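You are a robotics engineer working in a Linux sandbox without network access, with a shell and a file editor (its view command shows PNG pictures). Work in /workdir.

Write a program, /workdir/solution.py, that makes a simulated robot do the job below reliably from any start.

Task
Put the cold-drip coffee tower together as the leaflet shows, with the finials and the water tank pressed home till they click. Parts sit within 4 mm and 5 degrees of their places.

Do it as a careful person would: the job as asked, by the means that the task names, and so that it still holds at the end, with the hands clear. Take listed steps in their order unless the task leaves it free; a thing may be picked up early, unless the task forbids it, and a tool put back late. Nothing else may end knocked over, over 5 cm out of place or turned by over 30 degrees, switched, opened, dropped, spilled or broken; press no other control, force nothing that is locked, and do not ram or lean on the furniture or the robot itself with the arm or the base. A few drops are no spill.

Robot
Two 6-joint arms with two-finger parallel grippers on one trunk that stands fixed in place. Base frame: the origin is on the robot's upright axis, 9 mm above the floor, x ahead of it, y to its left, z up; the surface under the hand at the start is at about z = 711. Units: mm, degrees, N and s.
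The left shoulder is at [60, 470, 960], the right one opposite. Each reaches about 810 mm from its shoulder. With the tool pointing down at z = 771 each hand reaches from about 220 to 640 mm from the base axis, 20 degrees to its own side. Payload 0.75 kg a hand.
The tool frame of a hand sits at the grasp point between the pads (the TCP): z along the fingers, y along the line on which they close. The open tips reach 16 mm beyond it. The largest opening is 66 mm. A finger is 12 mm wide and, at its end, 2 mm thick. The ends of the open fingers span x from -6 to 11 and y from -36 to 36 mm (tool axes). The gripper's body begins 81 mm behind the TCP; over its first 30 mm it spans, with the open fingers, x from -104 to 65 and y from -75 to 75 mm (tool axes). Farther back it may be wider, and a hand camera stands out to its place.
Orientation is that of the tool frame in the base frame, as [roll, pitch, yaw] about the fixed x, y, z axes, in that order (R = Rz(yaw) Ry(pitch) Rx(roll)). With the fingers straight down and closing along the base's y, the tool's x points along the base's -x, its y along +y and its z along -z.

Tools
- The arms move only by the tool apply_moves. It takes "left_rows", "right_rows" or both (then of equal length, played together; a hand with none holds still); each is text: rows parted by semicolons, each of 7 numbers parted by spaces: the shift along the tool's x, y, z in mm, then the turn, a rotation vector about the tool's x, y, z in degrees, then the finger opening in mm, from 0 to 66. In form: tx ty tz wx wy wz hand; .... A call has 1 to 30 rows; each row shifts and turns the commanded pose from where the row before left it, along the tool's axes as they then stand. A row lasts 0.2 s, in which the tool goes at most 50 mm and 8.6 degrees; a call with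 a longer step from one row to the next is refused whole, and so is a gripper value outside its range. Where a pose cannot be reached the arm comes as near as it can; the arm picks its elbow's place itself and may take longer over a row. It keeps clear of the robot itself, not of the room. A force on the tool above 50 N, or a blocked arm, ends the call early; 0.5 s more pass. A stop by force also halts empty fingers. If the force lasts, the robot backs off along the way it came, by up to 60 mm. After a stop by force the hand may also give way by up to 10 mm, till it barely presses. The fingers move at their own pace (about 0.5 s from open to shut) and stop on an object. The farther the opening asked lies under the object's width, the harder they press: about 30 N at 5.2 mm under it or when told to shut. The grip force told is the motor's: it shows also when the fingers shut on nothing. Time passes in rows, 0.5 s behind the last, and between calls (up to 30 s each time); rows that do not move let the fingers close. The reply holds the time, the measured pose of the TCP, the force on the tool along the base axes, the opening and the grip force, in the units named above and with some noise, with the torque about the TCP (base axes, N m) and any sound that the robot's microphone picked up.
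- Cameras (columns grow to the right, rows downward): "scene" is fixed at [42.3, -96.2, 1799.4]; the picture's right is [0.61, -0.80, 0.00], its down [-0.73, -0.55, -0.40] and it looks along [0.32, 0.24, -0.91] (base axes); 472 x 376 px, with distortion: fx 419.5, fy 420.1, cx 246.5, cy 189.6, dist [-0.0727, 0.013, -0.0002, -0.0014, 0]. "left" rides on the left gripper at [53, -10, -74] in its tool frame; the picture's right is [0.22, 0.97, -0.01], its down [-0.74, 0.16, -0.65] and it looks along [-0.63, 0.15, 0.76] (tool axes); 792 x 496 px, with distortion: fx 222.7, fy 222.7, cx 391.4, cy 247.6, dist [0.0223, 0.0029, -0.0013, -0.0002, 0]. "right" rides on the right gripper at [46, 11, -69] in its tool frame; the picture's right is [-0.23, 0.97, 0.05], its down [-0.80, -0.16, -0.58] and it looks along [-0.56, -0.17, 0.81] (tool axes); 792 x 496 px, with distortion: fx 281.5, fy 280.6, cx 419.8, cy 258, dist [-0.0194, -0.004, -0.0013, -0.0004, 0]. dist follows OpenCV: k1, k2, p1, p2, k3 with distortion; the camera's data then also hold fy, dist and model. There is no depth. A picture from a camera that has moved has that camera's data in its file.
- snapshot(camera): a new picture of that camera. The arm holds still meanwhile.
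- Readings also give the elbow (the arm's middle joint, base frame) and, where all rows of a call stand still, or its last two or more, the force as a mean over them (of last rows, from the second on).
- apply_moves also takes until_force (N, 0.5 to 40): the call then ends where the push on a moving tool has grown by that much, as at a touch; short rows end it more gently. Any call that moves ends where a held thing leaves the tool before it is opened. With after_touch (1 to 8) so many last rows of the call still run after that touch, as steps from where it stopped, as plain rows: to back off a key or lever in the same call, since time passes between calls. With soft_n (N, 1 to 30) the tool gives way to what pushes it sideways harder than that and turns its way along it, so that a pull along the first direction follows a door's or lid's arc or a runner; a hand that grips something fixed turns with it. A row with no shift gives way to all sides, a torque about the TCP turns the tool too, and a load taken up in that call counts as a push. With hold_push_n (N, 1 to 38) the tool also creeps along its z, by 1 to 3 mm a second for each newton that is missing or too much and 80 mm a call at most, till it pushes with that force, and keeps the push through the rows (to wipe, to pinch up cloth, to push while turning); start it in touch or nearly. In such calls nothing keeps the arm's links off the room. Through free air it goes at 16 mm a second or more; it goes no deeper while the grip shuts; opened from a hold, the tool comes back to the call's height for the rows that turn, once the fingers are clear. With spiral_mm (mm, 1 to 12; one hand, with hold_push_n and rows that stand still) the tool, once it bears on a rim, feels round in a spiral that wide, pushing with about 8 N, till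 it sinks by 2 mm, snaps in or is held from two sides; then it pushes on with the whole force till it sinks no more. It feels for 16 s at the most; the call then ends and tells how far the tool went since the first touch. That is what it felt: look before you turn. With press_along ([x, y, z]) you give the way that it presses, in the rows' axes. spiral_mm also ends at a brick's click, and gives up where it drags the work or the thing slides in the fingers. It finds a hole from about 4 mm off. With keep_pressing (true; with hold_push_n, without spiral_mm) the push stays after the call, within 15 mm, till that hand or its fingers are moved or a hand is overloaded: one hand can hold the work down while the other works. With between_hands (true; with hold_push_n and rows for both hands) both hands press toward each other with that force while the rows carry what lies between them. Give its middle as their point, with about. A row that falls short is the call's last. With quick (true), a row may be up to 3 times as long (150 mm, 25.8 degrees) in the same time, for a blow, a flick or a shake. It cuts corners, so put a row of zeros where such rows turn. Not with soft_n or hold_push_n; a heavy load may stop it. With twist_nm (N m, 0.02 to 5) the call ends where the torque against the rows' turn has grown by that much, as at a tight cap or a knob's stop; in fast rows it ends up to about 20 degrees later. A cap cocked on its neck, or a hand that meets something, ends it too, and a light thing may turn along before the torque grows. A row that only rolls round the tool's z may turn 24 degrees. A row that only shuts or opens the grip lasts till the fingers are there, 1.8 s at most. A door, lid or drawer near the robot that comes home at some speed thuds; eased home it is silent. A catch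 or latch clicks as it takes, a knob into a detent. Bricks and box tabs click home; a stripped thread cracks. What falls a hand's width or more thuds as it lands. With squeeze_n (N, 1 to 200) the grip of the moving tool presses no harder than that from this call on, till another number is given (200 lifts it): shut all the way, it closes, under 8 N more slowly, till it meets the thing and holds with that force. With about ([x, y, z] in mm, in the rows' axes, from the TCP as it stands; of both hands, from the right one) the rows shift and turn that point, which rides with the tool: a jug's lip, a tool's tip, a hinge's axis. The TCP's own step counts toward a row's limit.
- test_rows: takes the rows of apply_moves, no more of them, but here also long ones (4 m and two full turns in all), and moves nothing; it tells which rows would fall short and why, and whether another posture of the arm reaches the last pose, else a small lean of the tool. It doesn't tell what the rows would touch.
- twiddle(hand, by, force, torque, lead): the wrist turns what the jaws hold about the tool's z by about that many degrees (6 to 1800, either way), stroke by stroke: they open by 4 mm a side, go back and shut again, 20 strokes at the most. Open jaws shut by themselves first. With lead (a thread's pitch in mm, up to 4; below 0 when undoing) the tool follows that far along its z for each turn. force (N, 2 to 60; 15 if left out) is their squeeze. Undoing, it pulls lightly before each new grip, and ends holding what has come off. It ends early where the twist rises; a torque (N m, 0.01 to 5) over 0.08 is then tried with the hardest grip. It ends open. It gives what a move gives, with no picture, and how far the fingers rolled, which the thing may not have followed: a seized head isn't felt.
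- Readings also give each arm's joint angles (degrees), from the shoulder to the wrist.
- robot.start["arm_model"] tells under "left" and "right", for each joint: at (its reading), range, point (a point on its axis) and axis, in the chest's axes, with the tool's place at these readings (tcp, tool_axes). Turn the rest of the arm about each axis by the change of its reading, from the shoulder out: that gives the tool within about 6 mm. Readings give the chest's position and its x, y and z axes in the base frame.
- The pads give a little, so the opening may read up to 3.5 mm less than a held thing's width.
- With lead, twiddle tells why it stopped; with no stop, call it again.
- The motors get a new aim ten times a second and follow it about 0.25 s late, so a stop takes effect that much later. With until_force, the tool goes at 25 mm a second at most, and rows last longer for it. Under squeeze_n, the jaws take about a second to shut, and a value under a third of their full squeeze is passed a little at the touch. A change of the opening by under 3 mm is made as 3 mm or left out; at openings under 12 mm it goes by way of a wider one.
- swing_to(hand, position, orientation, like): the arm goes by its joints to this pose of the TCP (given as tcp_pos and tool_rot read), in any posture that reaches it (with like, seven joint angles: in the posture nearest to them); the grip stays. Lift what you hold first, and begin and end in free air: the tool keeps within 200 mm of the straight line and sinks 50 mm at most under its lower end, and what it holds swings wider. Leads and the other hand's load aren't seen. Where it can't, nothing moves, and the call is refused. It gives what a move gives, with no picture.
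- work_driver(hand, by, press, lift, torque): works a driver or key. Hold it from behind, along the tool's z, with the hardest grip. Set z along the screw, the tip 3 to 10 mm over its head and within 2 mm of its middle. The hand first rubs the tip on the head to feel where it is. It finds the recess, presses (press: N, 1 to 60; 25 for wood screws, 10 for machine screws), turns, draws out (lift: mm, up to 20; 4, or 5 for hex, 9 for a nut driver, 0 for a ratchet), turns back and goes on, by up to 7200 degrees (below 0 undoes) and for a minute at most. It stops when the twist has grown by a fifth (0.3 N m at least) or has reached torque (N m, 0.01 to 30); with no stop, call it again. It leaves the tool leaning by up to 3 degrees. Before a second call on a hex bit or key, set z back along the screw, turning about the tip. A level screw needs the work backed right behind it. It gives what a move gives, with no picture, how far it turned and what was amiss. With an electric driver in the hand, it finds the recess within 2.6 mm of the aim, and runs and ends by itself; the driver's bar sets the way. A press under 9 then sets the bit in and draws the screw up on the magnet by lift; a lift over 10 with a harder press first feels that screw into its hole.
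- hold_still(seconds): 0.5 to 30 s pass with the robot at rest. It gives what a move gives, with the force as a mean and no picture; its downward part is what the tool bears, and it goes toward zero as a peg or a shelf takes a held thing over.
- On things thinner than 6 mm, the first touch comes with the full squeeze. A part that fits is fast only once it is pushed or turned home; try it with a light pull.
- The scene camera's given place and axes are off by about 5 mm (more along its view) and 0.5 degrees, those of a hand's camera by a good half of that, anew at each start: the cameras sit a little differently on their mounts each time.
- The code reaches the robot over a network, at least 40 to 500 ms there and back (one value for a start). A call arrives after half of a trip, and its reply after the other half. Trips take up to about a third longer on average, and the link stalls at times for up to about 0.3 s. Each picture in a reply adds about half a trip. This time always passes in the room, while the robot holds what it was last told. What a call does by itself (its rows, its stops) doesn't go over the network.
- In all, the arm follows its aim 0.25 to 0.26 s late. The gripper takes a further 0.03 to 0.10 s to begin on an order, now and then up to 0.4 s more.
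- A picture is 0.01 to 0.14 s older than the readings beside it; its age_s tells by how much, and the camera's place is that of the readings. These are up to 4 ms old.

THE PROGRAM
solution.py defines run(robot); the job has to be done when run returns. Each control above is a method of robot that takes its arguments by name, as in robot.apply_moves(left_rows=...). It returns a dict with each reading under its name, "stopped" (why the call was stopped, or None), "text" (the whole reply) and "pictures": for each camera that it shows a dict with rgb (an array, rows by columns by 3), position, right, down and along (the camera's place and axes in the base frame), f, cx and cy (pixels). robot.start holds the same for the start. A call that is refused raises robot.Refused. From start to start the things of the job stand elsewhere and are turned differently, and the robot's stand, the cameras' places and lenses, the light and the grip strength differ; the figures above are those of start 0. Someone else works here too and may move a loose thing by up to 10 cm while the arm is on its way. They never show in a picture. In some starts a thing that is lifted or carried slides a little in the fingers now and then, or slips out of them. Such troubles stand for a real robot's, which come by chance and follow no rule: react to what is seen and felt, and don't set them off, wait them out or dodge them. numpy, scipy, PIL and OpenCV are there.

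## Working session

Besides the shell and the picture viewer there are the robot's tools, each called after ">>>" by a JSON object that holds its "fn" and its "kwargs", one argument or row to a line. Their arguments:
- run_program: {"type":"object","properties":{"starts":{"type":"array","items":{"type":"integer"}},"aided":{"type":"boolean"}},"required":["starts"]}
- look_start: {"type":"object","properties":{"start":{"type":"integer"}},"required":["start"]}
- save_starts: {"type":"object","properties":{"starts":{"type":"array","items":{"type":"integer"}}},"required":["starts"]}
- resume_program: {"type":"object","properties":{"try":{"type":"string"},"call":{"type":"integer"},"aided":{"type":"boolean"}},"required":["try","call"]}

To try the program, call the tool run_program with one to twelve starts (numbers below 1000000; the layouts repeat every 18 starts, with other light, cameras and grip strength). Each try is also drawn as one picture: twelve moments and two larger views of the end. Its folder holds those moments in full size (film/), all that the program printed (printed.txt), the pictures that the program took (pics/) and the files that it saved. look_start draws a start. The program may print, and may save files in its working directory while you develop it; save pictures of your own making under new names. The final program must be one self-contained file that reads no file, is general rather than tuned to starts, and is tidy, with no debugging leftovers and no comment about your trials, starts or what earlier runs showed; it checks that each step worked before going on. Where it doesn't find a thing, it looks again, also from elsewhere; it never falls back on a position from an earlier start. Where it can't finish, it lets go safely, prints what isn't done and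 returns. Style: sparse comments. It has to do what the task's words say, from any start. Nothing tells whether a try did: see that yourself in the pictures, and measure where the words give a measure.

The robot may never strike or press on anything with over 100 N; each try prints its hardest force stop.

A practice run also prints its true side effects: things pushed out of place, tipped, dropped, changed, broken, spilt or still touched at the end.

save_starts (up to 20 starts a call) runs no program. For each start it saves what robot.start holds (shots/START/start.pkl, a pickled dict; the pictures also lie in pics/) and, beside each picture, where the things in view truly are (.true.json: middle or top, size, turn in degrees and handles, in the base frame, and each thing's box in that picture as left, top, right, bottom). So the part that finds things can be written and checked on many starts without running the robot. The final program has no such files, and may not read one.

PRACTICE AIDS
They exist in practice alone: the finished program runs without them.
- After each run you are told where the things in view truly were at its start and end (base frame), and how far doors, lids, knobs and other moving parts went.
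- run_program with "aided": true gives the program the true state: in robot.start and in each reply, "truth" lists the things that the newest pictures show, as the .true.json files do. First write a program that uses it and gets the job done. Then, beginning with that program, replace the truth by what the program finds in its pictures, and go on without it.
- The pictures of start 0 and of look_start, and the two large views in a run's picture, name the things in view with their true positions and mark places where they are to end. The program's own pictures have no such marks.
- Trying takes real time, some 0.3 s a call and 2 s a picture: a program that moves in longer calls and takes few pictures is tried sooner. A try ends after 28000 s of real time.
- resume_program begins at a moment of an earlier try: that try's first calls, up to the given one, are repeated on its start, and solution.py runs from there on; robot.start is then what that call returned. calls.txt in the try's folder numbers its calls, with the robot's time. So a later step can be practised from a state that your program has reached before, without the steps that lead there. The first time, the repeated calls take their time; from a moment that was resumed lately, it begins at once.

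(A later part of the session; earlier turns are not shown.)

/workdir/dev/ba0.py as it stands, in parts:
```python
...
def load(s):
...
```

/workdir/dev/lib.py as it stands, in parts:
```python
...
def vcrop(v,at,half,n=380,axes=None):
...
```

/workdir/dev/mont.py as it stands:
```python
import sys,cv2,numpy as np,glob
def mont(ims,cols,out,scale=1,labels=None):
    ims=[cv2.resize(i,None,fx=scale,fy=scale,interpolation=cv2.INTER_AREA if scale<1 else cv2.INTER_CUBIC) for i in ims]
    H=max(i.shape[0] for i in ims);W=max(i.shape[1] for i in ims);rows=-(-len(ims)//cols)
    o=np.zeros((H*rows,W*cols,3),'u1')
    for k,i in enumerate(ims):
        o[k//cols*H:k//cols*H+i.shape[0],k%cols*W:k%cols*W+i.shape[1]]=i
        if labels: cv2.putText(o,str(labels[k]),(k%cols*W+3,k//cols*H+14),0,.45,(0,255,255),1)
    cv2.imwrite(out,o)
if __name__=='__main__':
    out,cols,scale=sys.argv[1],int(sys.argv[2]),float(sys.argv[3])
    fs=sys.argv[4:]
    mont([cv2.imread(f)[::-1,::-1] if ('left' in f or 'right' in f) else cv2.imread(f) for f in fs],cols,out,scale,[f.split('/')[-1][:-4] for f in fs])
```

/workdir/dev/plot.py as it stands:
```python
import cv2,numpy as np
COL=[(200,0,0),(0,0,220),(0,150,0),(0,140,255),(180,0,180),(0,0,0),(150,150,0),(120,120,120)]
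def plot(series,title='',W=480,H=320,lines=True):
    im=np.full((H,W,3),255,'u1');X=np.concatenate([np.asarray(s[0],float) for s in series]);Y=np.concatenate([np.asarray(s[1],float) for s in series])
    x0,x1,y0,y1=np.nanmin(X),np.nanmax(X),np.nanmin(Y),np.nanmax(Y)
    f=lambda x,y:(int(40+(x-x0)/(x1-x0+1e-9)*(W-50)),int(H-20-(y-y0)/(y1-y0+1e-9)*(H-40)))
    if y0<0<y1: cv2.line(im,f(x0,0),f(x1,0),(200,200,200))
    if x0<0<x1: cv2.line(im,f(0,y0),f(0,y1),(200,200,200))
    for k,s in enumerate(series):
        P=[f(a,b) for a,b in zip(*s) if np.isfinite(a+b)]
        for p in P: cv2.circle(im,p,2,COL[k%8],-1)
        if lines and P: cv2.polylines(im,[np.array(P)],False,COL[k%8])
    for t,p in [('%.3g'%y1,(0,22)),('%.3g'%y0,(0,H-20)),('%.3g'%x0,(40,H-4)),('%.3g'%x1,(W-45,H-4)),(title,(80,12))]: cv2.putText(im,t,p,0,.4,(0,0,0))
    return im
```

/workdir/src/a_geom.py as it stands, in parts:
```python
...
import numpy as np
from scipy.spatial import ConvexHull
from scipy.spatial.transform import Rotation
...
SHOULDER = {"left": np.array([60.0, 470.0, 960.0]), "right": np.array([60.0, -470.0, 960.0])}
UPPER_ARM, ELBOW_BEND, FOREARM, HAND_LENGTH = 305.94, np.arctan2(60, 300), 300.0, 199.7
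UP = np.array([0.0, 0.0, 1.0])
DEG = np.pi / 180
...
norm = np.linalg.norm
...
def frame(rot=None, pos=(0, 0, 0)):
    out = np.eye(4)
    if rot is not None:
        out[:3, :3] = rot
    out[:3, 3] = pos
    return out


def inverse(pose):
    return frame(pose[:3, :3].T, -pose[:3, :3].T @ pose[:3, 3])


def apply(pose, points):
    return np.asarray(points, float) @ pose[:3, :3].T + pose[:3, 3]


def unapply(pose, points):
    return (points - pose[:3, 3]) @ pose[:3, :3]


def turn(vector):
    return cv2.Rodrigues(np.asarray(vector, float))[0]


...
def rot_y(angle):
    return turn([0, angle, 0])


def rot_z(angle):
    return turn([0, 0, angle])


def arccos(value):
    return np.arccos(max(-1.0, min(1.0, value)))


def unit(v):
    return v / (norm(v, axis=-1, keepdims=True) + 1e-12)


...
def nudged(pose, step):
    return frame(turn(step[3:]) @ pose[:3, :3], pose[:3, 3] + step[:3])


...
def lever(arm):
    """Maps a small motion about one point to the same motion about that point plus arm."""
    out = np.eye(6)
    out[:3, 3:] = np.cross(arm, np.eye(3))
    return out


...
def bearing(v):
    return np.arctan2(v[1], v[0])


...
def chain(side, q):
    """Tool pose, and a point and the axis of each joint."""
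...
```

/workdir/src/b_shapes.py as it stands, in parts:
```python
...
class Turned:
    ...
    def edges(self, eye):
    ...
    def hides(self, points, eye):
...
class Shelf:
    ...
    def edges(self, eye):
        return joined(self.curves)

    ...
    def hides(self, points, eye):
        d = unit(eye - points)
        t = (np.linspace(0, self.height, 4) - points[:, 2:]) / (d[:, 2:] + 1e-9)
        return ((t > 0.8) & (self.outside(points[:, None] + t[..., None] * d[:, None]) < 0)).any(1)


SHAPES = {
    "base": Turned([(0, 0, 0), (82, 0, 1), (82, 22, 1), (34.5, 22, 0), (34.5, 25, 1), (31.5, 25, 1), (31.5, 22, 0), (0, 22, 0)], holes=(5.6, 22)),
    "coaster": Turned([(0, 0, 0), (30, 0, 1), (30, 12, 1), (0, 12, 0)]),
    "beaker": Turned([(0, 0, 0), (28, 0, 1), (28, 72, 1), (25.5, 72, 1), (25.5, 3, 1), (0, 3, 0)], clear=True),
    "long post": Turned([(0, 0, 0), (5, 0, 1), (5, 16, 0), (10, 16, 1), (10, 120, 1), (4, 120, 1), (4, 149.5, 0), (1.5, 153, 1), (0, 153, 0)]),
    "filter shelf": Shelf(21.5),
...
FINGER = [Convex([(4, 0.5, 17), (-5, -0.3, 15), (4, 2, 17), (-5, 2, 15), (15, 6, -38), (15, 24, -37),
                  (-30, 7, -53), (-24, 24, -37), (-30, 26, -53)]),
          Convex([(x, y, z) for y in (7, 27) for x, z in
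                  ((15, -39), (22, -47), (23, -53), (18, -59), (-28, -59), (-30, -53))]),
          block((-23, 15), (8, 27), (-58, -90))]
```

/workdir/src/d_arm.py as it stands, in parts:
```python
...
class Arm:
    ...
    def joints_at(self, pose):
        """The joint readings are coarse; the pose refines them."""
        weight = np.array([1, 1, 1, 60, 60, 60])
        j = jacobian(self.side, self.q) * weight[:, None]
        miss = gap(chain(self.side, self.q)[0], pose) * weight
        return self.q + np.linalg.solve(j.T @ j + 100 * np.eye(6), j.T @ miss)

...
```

View /workdir/v/a.png

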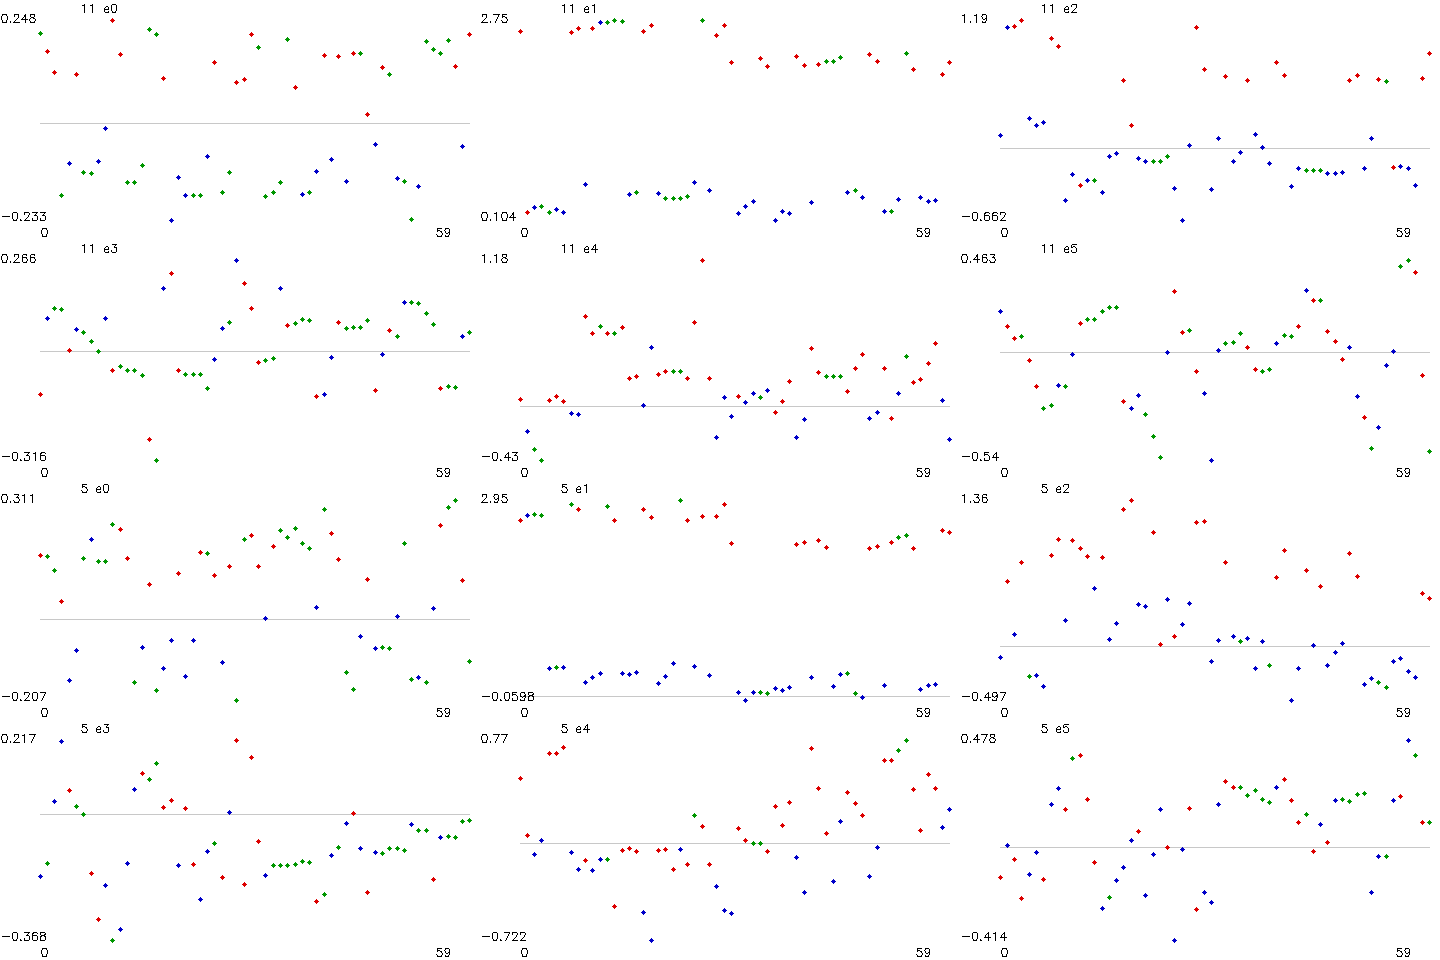

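```bash
cd /workdir
cat > src/c_view.py <<'E'


# ---------------------------------------------------------------- pictures

TONES = np.array([[0.58, 0.58, 0.58], [1.0, -1.0, 0], [0.58, 0.58, -1.16]], np.float32)


def camera_pose(picture):
    u, _, v = np.linalg.svd(np.array([picture["right"], picture["down"], picture["along"]]).T)
    return frame(u @ v, picture["position"])


def sample(image, uv, method=cv2.INTER_LINEAR):
    flat = uv.reshape(-1, 2).astype(np.float32)
    flat = np.vstack([flat, np.zeros((-len(flat) % 1024 or 1024, 2), np.float32)]).reshape(-1, 1024, 2)
    out = cv2.remap(image, flat, None, method, borderMode=cv2.BORDER_REPLICATE).reshape(-1, *image.shape[2:])
    return out[:uv.size // 2].reshape(uv.shape[:-1] + image.shape[2:])


class View:
    """One picture from a hand camera, its lens and its edges."""

    def __init__(self, side, picture, postures):
        self.side, self.postures = side, postures
        self.pose = camera_pose(picture)
        self.slack = np.zeros(6)
        self.rgb = np.ascontiguousarray(picture["rgb"], np.uint8)
        self.size = np.array(self.rgb.shape[1::-1])
        self.focal = np.array([picture["f"], picture.get("fy", picture["f"])])
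        self.centre = np.array([picture["cx"], picture["cy"]])
        self.dist = np.array(picture.get("dist", np.zeros(5)), float)
        self.robot_depth = None
        self.noise, thin = self.thin_edges()
        self.fields = {0: thin}

    @property
    def eye(self):
        return self.pose[:3, 3]

    def project(self, points):
        p = unapply(self.pose, points)
        depth = np.maximum(p[..., 2], 1e-3)
        x, y = (p[..., 0] / depth).clip(-2.6, 2.6), (p[..., 1] / depth).clip(-1.8, 1.8)
        k1, k2, p1, p2, k3 = self.dist
        r2 = x * x + y * y
        limited = np.minimum(r2, 1.3 * ((self.size / 2 / self.focal) ** 2).sum())
        k = 1 + limited * (k1 + limited * (k2 + limited * k3)) + 2 * (p1 * y + p2 * x)
        return np.stack([x * k + p2 * r2, y * k + p1 * r2], -1) * self.focal + self.centre

    def rays(self, step):
        grid = np.dstack(np.meshgrid(*(np.arange(0.0, n + step, step) for n in self.size)))
        flat = cv2.undistortPoints(((grid - self.centre) / self.focal).reshape(-1, 1, 2), np.eye(3), self.dist)
        return unit(np.dstack([flat.reshape(grid.shape), np.ones(grid.shape[:2])])) @ self.pose[:3, :3].T

    def shows(self, points, uv):
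        inside = ((uv > 4) & (uv < self.size - 5)).all(-1)
        return inside & (norm(points - self.eye, axis=-1) < sample(self.robot_depth, uv / 4, cv2.INTER_NEAREST))

    def normals(self, points, tangents, uv):
        return unit((self.project(points + 0.1 * tangents) - uv)[..., ::-1] * [1, -1])

    def thin_edges(self):
        """The picture's grain, and its edges as (cos, sin) of twice their normal's angle."""
        image = cv2.GaussianBlur(cv2.transform(16 * np.sqrt(self.rgb + np.float32(12)), TONES), (0, 0), 0.7)
        gx, gy = (cv2.Scharr(image, -1, *d, scale=1 / 32) for d in ((1, 0), (0, 1)))
        xx, yy, xy = (cv2.transform(a * b, np.ones((1, 3))) for a, b in ((gx, gx), (gy, gy), (gx, gy)))
        lit = image[..., 0] >= np.median(image[::4, ::4, 0])
        noise = max(0.6, np.sqrt(np.percentile((xx + yy)[lit][::7], 35)))
        field = cv2.GaussianBlur(np.dstack([xx - yy, 2 * xy]), (0, 0), 0.6) / np.float32(noise ** 2)
        power, angle = cv2.cartToPolar(field[..., 0], field[..., 1])
        grid = np.dstack(np.meshgrid(*(np.arange(n, dtype=np.float32) for n in self.size)))
        step = np.dstack([np.cos(angle / 2), np.sin(angle / 2)])
        ridge = (power >= sample(power, grid + step)) & (power >= sample(power, grid - step))
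        return noise, (128.5 + 127 * field * (ridge / (power + 12))[..., None]).astype(np.uint8)

    def support(self, uv, normals, blur):
        """From -1 to 1: how well edges within about blur pixels agree with these normals."""
        if blur not in self.fields:
            field = cv2.GaussianBlur(self.fields[0] - np.float32(128), (0, 0), blur) * (2.5 * blur)
            size = cv2.magnitude(field[..., 0], field[..., 1]) / 127
            self.fields[blur] = (128.5 + field / np.maximum(1, size)[..., None]).astype(np.uint8)
        field = (sample(self.fields[blur], uv) - np.float32(128)) / 127
        nx, ny = normals[..., 0], normals[..., 1]
        return field[..., 0] * (nx * nx - ny * ny) + field[..., 1] * 2 * nx * ny

    def crossings(self, uv, normals, reach, keep=4):
        """Offsets and strengths of the edges that cross each normal."""
        offsets = np.arange(-reach - 1.25, reach + 1.3, 0.5)
        tangents = normals[:, ::-1] * [1, -1]
        at = (uv[:, None, None] + offsets[:, None, None] * normals[:, None, None]
              + np.array([-1.8, -0.6, 0.6, 1.8])[:, None] * tangents[:, None, None])
        strip = sample(cv2.GaussianBlur(self.rgb.astype(np.float32), (0, 0), 0.6), at) @ TONES.T
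        profile = strip.mean(2)
        across = norm(profile[:, 3:] - profile[:, :-3], axis=2) / 1.5
        along = norm(strip[:, 2:-3, 3] - strip[:, 2:-3, 0], axis=2) / 3.6
        gain = 8 / np.sqrt(profile[:, 2:-3, 0] / 1.74 + 12) / self.noise
        a, b, c = across[:, :-2], across[:, 1:-1], across[:, 2:]
        strength = b * gain
        strength *= (b > a) & (b >= c) & (strength > 1.6) & (along * gain < 0.35 * strength + 0.7)
        place = offsets[2:-3] + 0.25 + 0.25 * (a - c) / np.minimum(a - 2 * b + c, -1e-6) * (strength > 0)
        best = np.argsort(-np.minimum(strength, 6) / (2 + np.abs(place)), axis=1)[:, :keep]
        return np.take_along_axis(place, best, 1), np.take_along_axis(strength, best, 1)
E
cat > src/e_world.py <<'E'


# ---------------------------------------------------------------- what is where

SCALE, TABLE = 0, 1
ARM_STATES = {"left": np.arange(2, 19), "right": np.arange(19, 36)}
# Joint offsets, shift and tilt of the arm's foot, shift and turn of its camera.
ARM_DOUBT = np.r_[np.radians([0.8, 0.5, 0.5, 2.5, 1.3, 2.7]), 4, 3, 1.5, [0.3 * DEG] * 2, 3, 3, 3, [0.2 * DEG] * 3]
VIEW_DOUBT = np.r_[[0.2] * 3, [0.07 * DEG] * 3]


def doubt(shift, rise, tilt, spin):
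    return np.array([shift, shift, rise, tilt * DEG, tilt * DEG, spin * DEG])


class Thing:
    """A part or fixture. Its states are small motions from its anchor, which rides with the hand that holds it."""

    def __init__(self, kind, index):
        self.kind, self.shape, self.index = kind, SHAPES[kind], index
        self.anchor, self.hand, self.built = np.eye(4), None, False


class Outline:
    """The edge points that a view should show, and how they move with the world's states."""

    def __init__(self, world, view, things, spacing=4):
        world.aim(view)
        self.view = view
        poses = {thing: world.pose(thing, view.postures) for thing in world.things}
        parts = [self.trace(thing, poses[thing], world.scale, spacing) for thing in things]
        points, tangents, curve = (np.concatenate(column) for column in zip(*parts))
        owner = np.repeat(np.arange(len(things)), [len(part[0]) for part in parts])
        seen = ~world.hidden(points, view.eye, poses)
        points, tangents, self.owner = points[seen], tangents[seen], owner[seen]
        self.uv = view.project(points)
        self.normals = view.normals(points, tangents, self.uv)
        slope = (view.project(points[:, None] + 0.05 * np.eye(3)) - self.uv[:, None]).transpose(0, 2, 1) / 0.05
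        wrench = np.dstack([slope, np.cross(points[:, None], slope)])
        camera = world.camera_motion(view)
        self.motion = np.zeros((len(points), 2, len(world.x) + 6))
        for i in np.unique(self.owner):
            rows, thing = self.owner == i, things[i]
            self.motion[rows, :, :-6] = wrench[rows] @ (world.thing_motion(thing, view.postures) - camera)
            self.motion[rows, :, SCALE] = (slope[rows] * (points[rows] - poses[thing][:3, 3])[:, None]).sum(2) / world.scale
            if thing.hand != view.side:
                self.motion[rows, :, -6:] = -wrench[rows] @ lever(-view.eye)
        _, group, count = np.unique(self.owner * 100 + curve[seen], return_inverse=True, return_counts=True)
        pixels = norm((slope * self.normals[..., None]).sum(1), axis=1)
        rough = np.array([thing.shape.rough for thing in things])[self.owner]
        self.weight = 1 / ((0.4 ** 2 + (rough * pixels) ** 2) * (1 + count[group] / 12))

    def trace(self, thing, pose, scale, spacing):
        points, tangents, curve = thing.shape.edges(unapply(pose, self.view.eye) / scale)
        points = apply(pose, points * scale)
        uv = self.view.project(points)
        length = np.cumsum(np.r_[0, spacing, np.minimum(norm(np.diff(uv, axis=0), axis=1), spacing)])
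        keep = (np.diff(length // spacing) > 0) & self.view.shows(points, uv)
        return points[keep], tangents[keep] @ pose[:3, :3].T, curve[keep]

    def measure(self, reach):
        self.offsets, self.strengths = self.view.crossings(self.uv, self.normals, reach)
        rows = (self.motion * self.normals[..., None]).sum(1)
        self.columns = np.flatnonzero(rows[:, :-6].any(0))
        self.rows, self.motion = np.c_[rows[:, self.columns], rows[:, -6:]], None

    def match(self, step, gate):
        """Each point's distance to its likeliest edge, and how much to trust it."""
        miss = self.offsets - (self.rows @ step)[:, None]
        best = (np.minimum(self.strengths, 10) ** 0.7 * np.exp(-0.5 * (miss / gate) ** 2)).argmax(1)[:, None]
        miss, strength = (np.take_along_axis(a, best, 1)[:, 0] for a in (miss, self.strengths))
        return miss, strength ** 2 / (strength ** 2 + 9) / (1 + (1.3 * miss / gate) ** 2) ** 2


class World:
    """One Gaussian belief over the kit's scale, the table, the arms' errors and every thing's pose."""

    def __init__(self, arms):
        self.arms, self.things = arms, []
        self.mean = np.r_[1.01, 719, np.zeros(34)]
        self.cov = np.diag(np.r_[0.05, 8, ARM_DOUBT, ARM_DOUBT] ** 2)
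        self.x, self.posterior = self.mean.copy(), self.cov

    @property
    def scale(self):
        return self.x[SCALE]

    @property
    def table(self):
        return self.x[TABLE]

    def all(self, kind):
        return [thing for thing in self.things if thing.kind == kind]

    def postures(self):
        return {side: arm.q for side, arm in self.arms.items()}

    def add(self, kind):
        self.things.append(Thing(kind, len(self.x) + np.arange(6)))
        self.mean, self.x, self.cov = (np.pad(a, (0, 6)) for a in (self.mean, self.x, self.cov))
        return self.things[-1]

    def put(self, thing, pose, sigmas, hand=None, on=None):
        """Forgets where a thing was. It now is about at pose: in a hand, on another thing or on the table."""
        thing.anchor, thing.hand = pose, hand
        tie = np.zeros((6, len(self.x)))
        if on:
            arm = pose[:3, 3] - self.pose(on)[:3, 3]
            tie[:, on.index], tie[:3, SCALE] = lever(arm), arm / self.scale
        elif not hand:
            tie[2, [SCALE, TABLE]] = (pose[2, 3] - self.table) / self.scale, 1
        i, shared = thing.index, tie @ self.cov
        self.x[i], self.mean[i] = 0, tie @ (self.mean - self.x)
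        self.cov[i], self.cov[:, i] = shared, shared.T
        self.cov[np.ix_(i, i)] = shared @ tie.T + np.diag(sigmas ** 2)

    def loosen(self, index, sigmas):
        self.cov[index, index] += np.square(sigmas)

    def commit(self):
        self.mean, self.cov = self.x.copy(), self.posterior

    def revert(self):
        self.x = self.mean.copy()

    def footing(self, side):
        errors = self.x[ARM_STATES[side]]
        return frame(turn([*errors[9:11], 0]), SHOULDER[side] + errors[6:9]) @ frame(None, -SHOULDER[side])

    def tool(self, side, q=None):
        q = self.arms[side].q if q is None else q
        return self.footing(side) @ chain(side, q + self.x[ARM_STATES[side][:6]])[0]

    def joints(self, side, pose, near=np.zeros(6)):
        return joints(side, inverse(self.footing(side)) @ pose, near) - self.x[ARM_STATES[side][:6]]

    def mount(self, side):
        return nudged(self.arms[side].mount, self.x[ARM_STATES[side][11:]])

    def local(self, thing):
        return nudged(thing.anchor, self.x[thing.index])

    def pose(self, thing, postures=None):
        if thing.hand:
            return self.tool(thing.hand, (postures or self.postures())[thing.hand]) @ self.local(thing)
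        return self.local(thing)

    def aim(self, view):
        view.pose = nudged(self.tool(view.side, view.postures[view.side]) @ self.mount(view.side), view.slack)

    def tool_motion(self, side, q):
        """The tool's twist about the base origin for a unit change of each state."""
        out, i = np.zeros((6, len(self.x))), ARM_STATES[side]
        _, points, axes = chain(side, q + self.x[i[:6]])
        out[:, i[:6]] = np.vstack([np.cross(points, axes).T, axes.T])
        out[:, i[6:11]] = lever(-SHOULDER[side])[:, :5]
        return out

    def rider_motion(self, side, q, local, index):
        tool, out = self.tool(side, q), self.tool_motion(side, q)
        out[:, index] = lever(-apply(tool, local[:3, 3])) @ np.kron(np.eye(2), tool[:3, :3])
        return out

    def camera_motion(self, view):
        side = view.side
        return self.rider_motion(side, view.postures[side], self.mount(side), ARM_STATES[side][11:])

    def thing_motion(self, thing, postures):
        if thing.hand:
            return self.rider_motion(thing.hand, postures[thing.hand], self.local(thing), thing.index)
        out = np.zeros((6, len(self.x)))
        out[:, thing.index] = lever(-self.local(thing)[:3, 3])
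        return out

    def hidden(self, points, eye, poses):
        out, rays = np.zeros(len(points), bool), unit(points - eye)
        for thing, pose in poses.items():
            shape = thing.shape
            middle = apply(pose, shape.middle * self.scale) - eye
            near = ~out & ((rays @ middle).clip(0) ** 2 >= middle @ middle - (shape.extent * self.scale) ** 2)
            if near.any() and not shape.clear:
                out[near] = shape.hides(unapply(pose, points[near]) / self.scale, unapply(pose, eye) / self.scale)
        return out

    def view(self, side, picture):
        arm, postures = self.arms[side], self.postures()
        postures[side] = arm.joints_at(camera_pose(picture) @ inverse(arm.mount))
        view = View(side, picture, postures)
        self.aim(view)
        rays = view.rays(4)
        depth = PLATE.depth(view.eye, rays, 4)
        for hand, q in postures.items():
            solids = hand_solids(self.tool(hand, q), self.arms[hand].width)
            for solid, pose in solids[:2 * len(FINGER)] if hand == side else solids + link_solids(hand, q):
                depth = np.minimum(depth, solid.depth(unapply(pose, view.eye), rays @ pose[:3, :3], 2.5))
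        view.robot_depth = depth.astype(np.float32)
        return view

    def search(self, views, things, rng):
        """Moves the states, within their doubt, to where the things' outlines lie on edges."""
        outlines = [o for o in (Outline(self, view, things, 6) for view in views) if len(o.uv)]
        if not outlines:
            return
        root = np.linalg.cholesky(self.cov)
        spread = [o.motion[..., :-6] @ root for o in outlines]
        count = sum(len(s) for s in spread)
        _, size, ways = np.linalg.svd(np.vstack(spread).reshape(2 * count, -1), full_matrices=False)
        size, ways = size[:7] / np.sqrt(count) + 1e-6, ways[:7]
        best = np.zeros((1, len(ways)))
        for blur, scatter, tries in ((5, np.inf, 3000), (3, 4, 1000), (3, 2, 600), (1.5, 1.2, 600), (1.5, 0.6, 300)):
            if blur > max(1.5, size[0]):
                continue
            step = 1.3 if len(best) == 1 else np.minimum(0.8, scatter / size)
            guesses = np.vstack([best, np.resize(best, (tries, len(ways))) + rng.normal(size=(tries, len(ways))) * step])
            score = sum(o.view.support(o.uv + np.tensordot(guesses, s @ ways.T, (1, 2)), o.normals, blur).sum(1)
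                        for o, s in zip(outlines, spread)) / count - 0.003 * (guesses ** 2).sum(1)
            best = guesses[np.argsort(-score)[:20]]
        self.x = self.x + root @ (best[0] @ ways)

    def fit(self, views, things, gates=(2.5, 1.5, 1.0)):
        """Fits all states to the edges. Tells for each thing how much of its outline matched, of how many points."""
        n = len(self.x)
        prior = block_diag(np.linalg.inv(self.cov), *[np.diag(VIEW_DOUBT ** -2)] * len(views))
        for gate in gates:
            outlines = []
            for k, view in enumerate(views):
                outline = Outline(self, view, things)
                if len(outline.uv):
                    outline.measure(2 * gate + 1)
                    outlines.append((outline, np.r_[outline.columns, n + 6 * k + np.arange(6)]))
            so_far = np.concatenate([self.x - self.mean] + [view.slack for view in views])
            step = np.zeros(len(so_far))
            for _ in range(5):
                info, pull = prior.copy(), -prior @ (so_far + step)
                matched, count = np.zeros((2, len(things)))
                for outline, i in outlines:
                    miss, trust = outline.match(step[i], gate)
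                    weighted = outline.rows.T * trust * outline.weight
                    info[np.ix_(i, i)] += weighted @ outline.rows
                    pull[i] += weighted @ miss
                    matched += np.bincount(outline.owner, trust, len(things))
                    count += np.bincount(outline.owner, None, len(things))
                step += np.linalg.solve(info, pull)
            self.x = self.x + step[:n]
            for view, change in zip(views, step[n:].reshape(-1, 6)):
                view.slack = view.slack + change
                self.aim(view)
        cov = np.linalg.inv(info)[:n, :n]
        self.posterior = (cov + cov.T) / 2
        return {thing: (m / max(c, 1), c) for thing, m, c in zip(things, matched, count)}
E
python3 dev/mont.py v/a.png 3 .66 runs/007_start14/pics/2{54,58,62,71,75,80}_right.png
```

```text
(no output)
```

View /workdir/v/a.png

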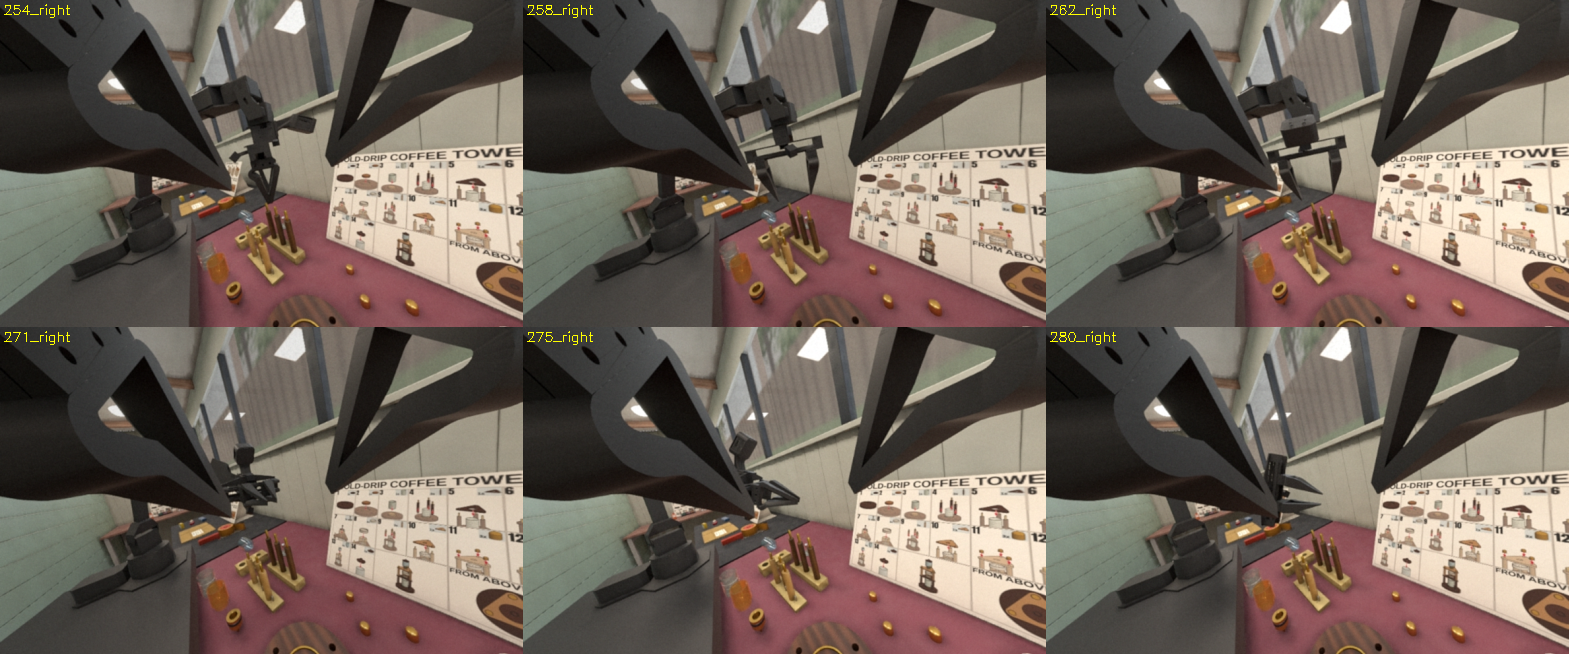

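```bash
cd /workdir && cat > src/b_shapes.py <<'E'


# ---------------------------------------------------------------- shapes, at the kit's nominal size

POST_CIRCLE = 62.0
CORNERS = POST_CIRCLE * np.array([[np.cos(a), np.sin(a), 0] for a in np.radians([90, 210, 330])])
SKETCH_POINTS = 48


def circle(radius, z, centre=(0, 0, 0), step=1.5):
    a = np.linspace(0, 2 * np.pi, int(np.clip(2 * np.pi * radius / step, 8, 200)), endpoint=False)
    out = np.c_[np.cos(a), np.sin(a), 0 * a]
    return centre + out * radius + z * UP, out[:, [1, 0, 2]] * [-1, 1, 0]


def segment(a, b, step=2.0):
    a, b = np.asarray(a, float), np.asarray(b, float)
    n = max(1, int(norm(b - a) / step))
    return a + np.outer((np.arange(n) + 0.5) / n, b - a), np.tile(unit(b - a), (n, 1))


def joined(curves):
    return (np.vstack([c[0] for c in curves]), np.vstack([c[1] for c in curves]),
            np.concatenate([np.full(len(c[0]), i) for i, c in enumerate(curves)]))


def thinned(array, count):
    return array[((np.arange(count) + 0.5) * len(array) / count).astype(int)]


class Turned:
    """A solid of revolution. Its profile runs (radius, z, shows as an edge) from the foot to the top."""

    def __init__(self, profile, clear=False, holes=None):
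        self.profile = np.array(profile, float)
        self.clear, self.rough = clear, 0.3 if clear else 0.15
        self.radius, self.height = self.profile[:, :2].max(0)
        self.middle, self.extent = UP * self.height / 2, np.hypot(self.radius, self.height / 2)
        self.curves = [circle(r, z) for r, z, shows in self.profile if shows]
        self.curves += [circle(*holes, corner) for corner in CORNERS if holes]
        sides = list(zip(self.profile[:-1, :2], self.profile[1:, :2]))
        self.walls = [(p, q) for p, q in sides if q[1] - p[1] > 1.5]
        rings = np.vstack([np.linspace(p, q, int(norm(q - p) / 7) + 1, endpoint=False) for p, q in sides])
        self.cloud = np.vstack([circle(r, z, step=6)[0] for r, z in rings if r > 0])
        self.sketches = None

    def edges(self, eye):
        curves = list(self.curves)
        for (r0, z0), (r1, z1) in self.walls:
            cosine = (r0 + (r1 - r0) * (eye[2] - z0) / (z1 - z0)) / (np.hypot(*eye[:2]) + 1e-6)
            for sign in (-1, 1):
                if abs(cosine) < 0.97:
                    out = rot_z(bearing(eye) + sign * np.arccos(cosine))[:, 0]
                    curves.append(segment(out * r0 + z0 * UP, out * r1 + z1 * UP, 1.5))
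                else:
                    curves.append((np.zeros((0, 3)),) * 2)
        return joined(curves)

    def sketch(self, rots, places, eye, every):
        """A few visible edge points and tangents for each of many poses."""
        if self.sketches is None:
            self.sketches = np.array([self.seen_from(self.middle + 350 * rot_y(a)[:, 2])
                                      for a in np.radians(np.arange(4, 184, 8))])
        axis = rots[:, :, 2]
        toward = unit(eye - places - axis * self.height / 2)
        cosine = (toward * axis).sum(1)
        front = unit(toward - axis * cosine[:, None])
        chosen = self.sketches[:, :, ::every][(np.arccos(cosine) / (8 * DEG)).astype(int)]
        return (chosen @ np.stack([front, np.cross(axis, front), axis], 1)[:, None]).transpose(1, 0, 2, 3)

    def seen_from(self, eye):
        points, tangents, _ = self.edges(eye)
        keep = thinned(np.flatnonzero(~self.hides(points, eye)), SKETCH_POINTS)
        return points[keep], tangents[keep]

    def hides(self, points, eye):
        (r0, z0), (dr, dz) = self.profile[:-1, :2].T, np.diff(self.profile[:, :2], axis=0).T
        d = unit(eye - points)
        pz, vz = points[:, 2:], d[:, 2:] + 1e-9
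        aa, ab, bb = ((u[:, :2] * v[:, :2]).sum(1)[:, None] for u, v in ((d, d), (d, points), (points, points)))
        flat = dz == 0
        t = (z0[flat] - pz) / vz
        along = (np.sqrt(np.abs(aa * t * t + 2 * ab * t + bb)) - r0[flat]) / dr[flat]
        hit = ((t > 1.5) & (along > 0) & (along < 1)).any(1)
        r0, z0, dr, dz = r0[~flat], z0[~flat], dr[~flat], dz[~flat]
        m, n = dr / dz * vz, r0 - 0.03 * np.sign(dz) + dr / dz * (pz - z0)
        a, b, c = aa - m * m + 1e-12, ab - m * n, bb - n * n
        disc = b * b - a * c
        for sign in (-1, 1):
            t = (sign * np.sqrt(np.abs(disc)) - b) / a
            along = (pz + t * vz - z0) / dz
            hit |= ((disc > 0) & (t > 0.8) & (along > 0) & (along < 1)).any(1)
        return hit

    def distance(self, points):
        """Roughly how far points lie outside the solid, its hollows filled."""
        r, z = norm(points[:, :2], axis=1), points[:, 2]
        return np.min([np.maximum(r - np.interp(z, (p[1], q[1]), (p[0], q[0])), np.maximum(p[1] - z, z - q[1]))
                       for p, q in self.walls], 0)


class Slab:
    """A convex polygon with a thickness, its corners rounded, with holes given as (radius, centre)."""

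    clear = False

    def __init__(self, corners, height, rounding=0.0, bore=0.0, holes=(), rough=0.15):
        self.corners = np.pad(np.array(corners, float)[:, :2], ((0, 0), (0, 1)))
        self.height, self.rounding, self.bore, self.rough = height, rounding, bore, rough
        self.radius = norm(self.corners, axis=1).max() + rounding
        self.middle, self.extent = UP * height / 2, np.hypot(self.radius, height / 2)
        self.sides = np.roll(self.corners, -1, 0) - self.corners
        self.outward = unit(np.cross(self.sides, UP))
        top = self.rim(height) + [circle(r, height, centre) for r, centre in holes]
        self.curves = top + self.rim(0) + [segment(c, c + height * UP) for c in self.corners if not rounding]
        self.top = [thinned(a, SKETCH_POINTS) for a in joined(top)[:2]]
        span = np.arange(-self.radius, self.radius, max(8, self.radius / 16))
        face = np.array([(x, y, height) for x in span for y in span])
        self.cloud = np.vstack([joined(self.curves)[0][::3], face[self.outside(face) < 0]])

    def rim(self, z):
        curves = [circle(self.bore, z)] if self.bore else []
        for corner, side, before, out in zip(self.corners, self.sides, np.roll(self.sides, 1, 0), self.outward):
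            start = corner + out * self.rounding + z * UP
            curves.append(segment(start, start + side))
            if self.rounding:
                points, tangents = circle(self.rounding, z, corner)
                keep = ((points - corner) @ side < 0) & ((points - corner) @ before > 0)
                curves.append((points[keep], tangents[keep]))
        return curves

    def edges(self, eye):
        return joined(self.curves)

    def sketch(self, rots, places, eye, every):
        return [a[::every] @ rots.transpose(0, 2, 1) for a in self.top]

    def outside(self, points):
        p = (points[..., None, :] - self.corners)[..., :2]
        along = np.clip((p * self.sides[:, :2]).sum(-1) / (self.sides ** 2).sum(1), 0, 1)
        d = norm(p - along[..., None] * self.sides[:, :2], axis=-1).min(-1)
        d = np.where((p * self.outward[:, :2]).sum(-1).max(-1) < 0, -d, d) - self.rounding
        return np.maximum(d, self.bore - norm(points[..., :2], axis=-1)) if self.bore else d

    def hides(self, points, eye):
        d = unit(eye - points)
        t = (np.linspace(0, self.height, 4) - points[:, 2:]) / (d[:, 2:] + 1e-9)
        return ((t > 1.5) & (self.outside(points[:, None] + t[..., None] * d[:, None]) < 0)).any(1)

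    def distance(self, points):
        return np.maximum(self.outside(points), np.abs(points[:, 2] - self.height / 2) - self.height / 2)


def board(length, width, height, rough=0.6, holes=()):
    return Slab(np.array([(1, 1), (-1, 1), (-1, -1), (1, -1)]) * [length / 2, width / 2], height, holes=holes, rough=rough)


def shelf(bore):
    return Slab(CORNERS, 10, 15, bore, [(4.6, corner) for corner in CORNERS])


SHAPES = {
    "base": Turned([(0, 0, 0), (82, 0, 1), (82, 22, 1), (34.4, 22, 0), (34.4, 25, 1), (31.5, 25, 1), (31.5, 22, 0),
                    (0, 22, 0)], holes=(5.9, 22)),
    "coaster": Turned([(0, 0, 0), (30, 0, 1), (30, 12, 1), (0, 12, 0)]),
    "beaker": Turned([(0, 0, 0), (28, 0, 1), (28, 72, 1), (25.5, 72, 1), (25.5, 3, 1), (0, 3, 0)], clear=True),
    "long post": Turned([(0, 0, 0), (5, 0, 1), (5, 16, 0), (10, 16, 1), (10, 120, 1), (4, 120, 1), (4, 149.5, 0),
                         (1.5, 153, 1), (0, 153, 0)]),
    "filter shelf": shelf(21.5),
    "cup": Turned([(0, 0, 0), (19.5, 0, 1), (19.5, 14, 0), (27, 14, 1), (27, 66, 1), (24, 66, 1), (24, 17, 0),
                   (0, 17, 0)], clear=True),
    "sieve": Turned([(0, 0, 0), (22.4, 0, 0), (22.4, 2, 1), (3, 2, 0), (3, 31.5, 0), (6.5, 31.5, 1), (6.5, 41.5, 1),
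                     (5, 43.5, 1), (0, 43.5, 0)]),
    "spreader": Turned([(0, 0, 0), (30, 0, 1), (30, 16.8, 1), (27.5, 16.8, 1), (27.5, 9, 0), (0, 9, 0)]),
    "short post": Turned([(0, 0, 0), (10, 0, 1), (10, 87.5, 1), (4, 87.5, 1), (4, 106.5, 0), (1.5, 110, 1), (0, 110, 0)]),
    "valve shelf": shelf(12.3),
    "finial": Turned([(0, 0, 0), (9, 0, 1), (9, 15, 0), (7.5, 17.5, 1), (0, 18, 0)]),
    "valve": Turned([(0, 0, 0), (2, 0, 1), (4, 7, 0), (4, 16, 0), (11.3, 17, 1), (11.3, 26, 0), (16.7, 26, 1),
                     (17, 35.6, 1), (17, 41.5, 1), (16.7, 48, 1), (9.6, 48, 1), (9, 34, 0), (0, 34, 0)]),
    "tank": Turned([(0, 0, 0), (8, 0, 1), (8, 14, 0), (27, 30, 0), (27, 95, 1), (24.5, 95, 1), (24.5, 30, 0),
                    (0, 14, 0)], clear=True),
    "lid": Turned([(0, 0, 0), (24, 0, 0), (24, 5, 0), (30, 5, 1), (30, 10, 1), (4.7, 10, 0), (4.7, 16, 0), (8, 16, 1),
                   (8, 25.3, 1), (5.8, 28, 1), (0, 28, 0)]),
    "long rack": board(160, 40, 24),
    "short rack": board(160, 40, 10),
    "stand": board(120, 50, 34),
    "leaflet": board(300, 425, 2, rough=5),
}


class Convex:
    def __init__(self, corners):
        self.corners = np.array(corners, float)
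        self.planes = np.unique(ConvexHull(self.corners).equations.round(3), axis=0)
        self.middle = (self.corners.min(0) + self.corners.max(0)) / 2
        self.extent = norm(self.corners - self.middle, axis=1).max()

    def distance(self, points):
        return (points @ self.planes[:, :3].T + self.planes[:, 3]).max(-1)

    def depth(self, eye, rays, margin):
        rate = rays @ self.planes[:, :3].T + 1e-9
        t = (margin - self.planes[:, :3] @ eye - self.planes[:, 3]) / rate
        enter = np.where(rate < 0, t, 0).max(-1).clip(0)
        return np.where(enter < np.where(rate > 0, t, np.inf).min(-1), enter, 1e4)


def block(x, y, z):
    return Convex(list(itertools.product(x, y, z)))


# The finger on the tool's +y side, with the grip shut.
FINGER = [Convex([(4, 0.5, 17), (-5, -0.3, 15), (4, 2, 17), (-5, 2, 15), (15, 6, -38), (15, 24, -37),
                  (-30, 7, -53), (-24, 24, -37), (-30, 26, -53)]),
          Convex([(x, y, z) for y in (7, 27) for x, z in
                  ((15, -39), (22, -47), (23, -53), (18, -59), (-28, -59), (-30, -53))]),
          block((-23, 15), (8, 27), (-58, -90))]
PALM = [block((-104, 65), (-75, 75), (-111, -81)), block((-104, 35), (-30, 30), (-165, -111)),
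        block((-40, 40), (-40, 40), (-235, -111))]
LINK = block((-28, 28), (-35, 35), (-30, 325))
PLATE = block((-300, 170), (-600, 600), (700, 833))


def hand_solids(tool, opening):
    jaws = [tool @ frame(np.diag([1, sign, 1]), [0, sign * opening / 2, 0]) for sign in (1, -1)]
    return [(solid, jaw) for jaw in jaws for solid in FINGER] + [(solid, tool) for solid in PALM]


def link_solids(side, q):
    _, points, _ = chain(side, q)
    return [(LINK, frame(rot_z(q[0]) @ rot_y(q[1] + bend), start)) for start, bend in
            ((points[1], ELBOW_BEND), (points[2], q[2]))]
E
sed -i 's/^from scipy.spatial import ConvexHull/from scipy.linalg import block_diag\nfrom scipy.spatial import ConvexHull/' src/a_geom.py
cd dev && cat > t.py <<'E'
from lib import *
from x_base import pose
ims=[]
for s in (9,16):
  L=pickle.load(open(f'../runs/007_start{s}/log.pkl','rb'));k=0
  for i,(tag,r,c) in enumerate(L):
    if tag=='hand':
        k+=1
        if k not in (1,2,3): continue
        v=View('right',r['pictures']['right'],None);T=pose(L[i-1][1],'left');ax=T[:3,0] if k==1 else T[:3,1]
        im,to=vcrop(v,apply(T,[0,0,-110]),160,480,(ax,T[:3,2]));im=(255*(im/255)**.6).astype('u1');im[::30,::6]=(0,255,255);im[::6,::30]=(0,255,255);ims.append(im)
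mont(ims,3,'../v/a.png')
E
python3 t.py
```

```text
(no output)
```

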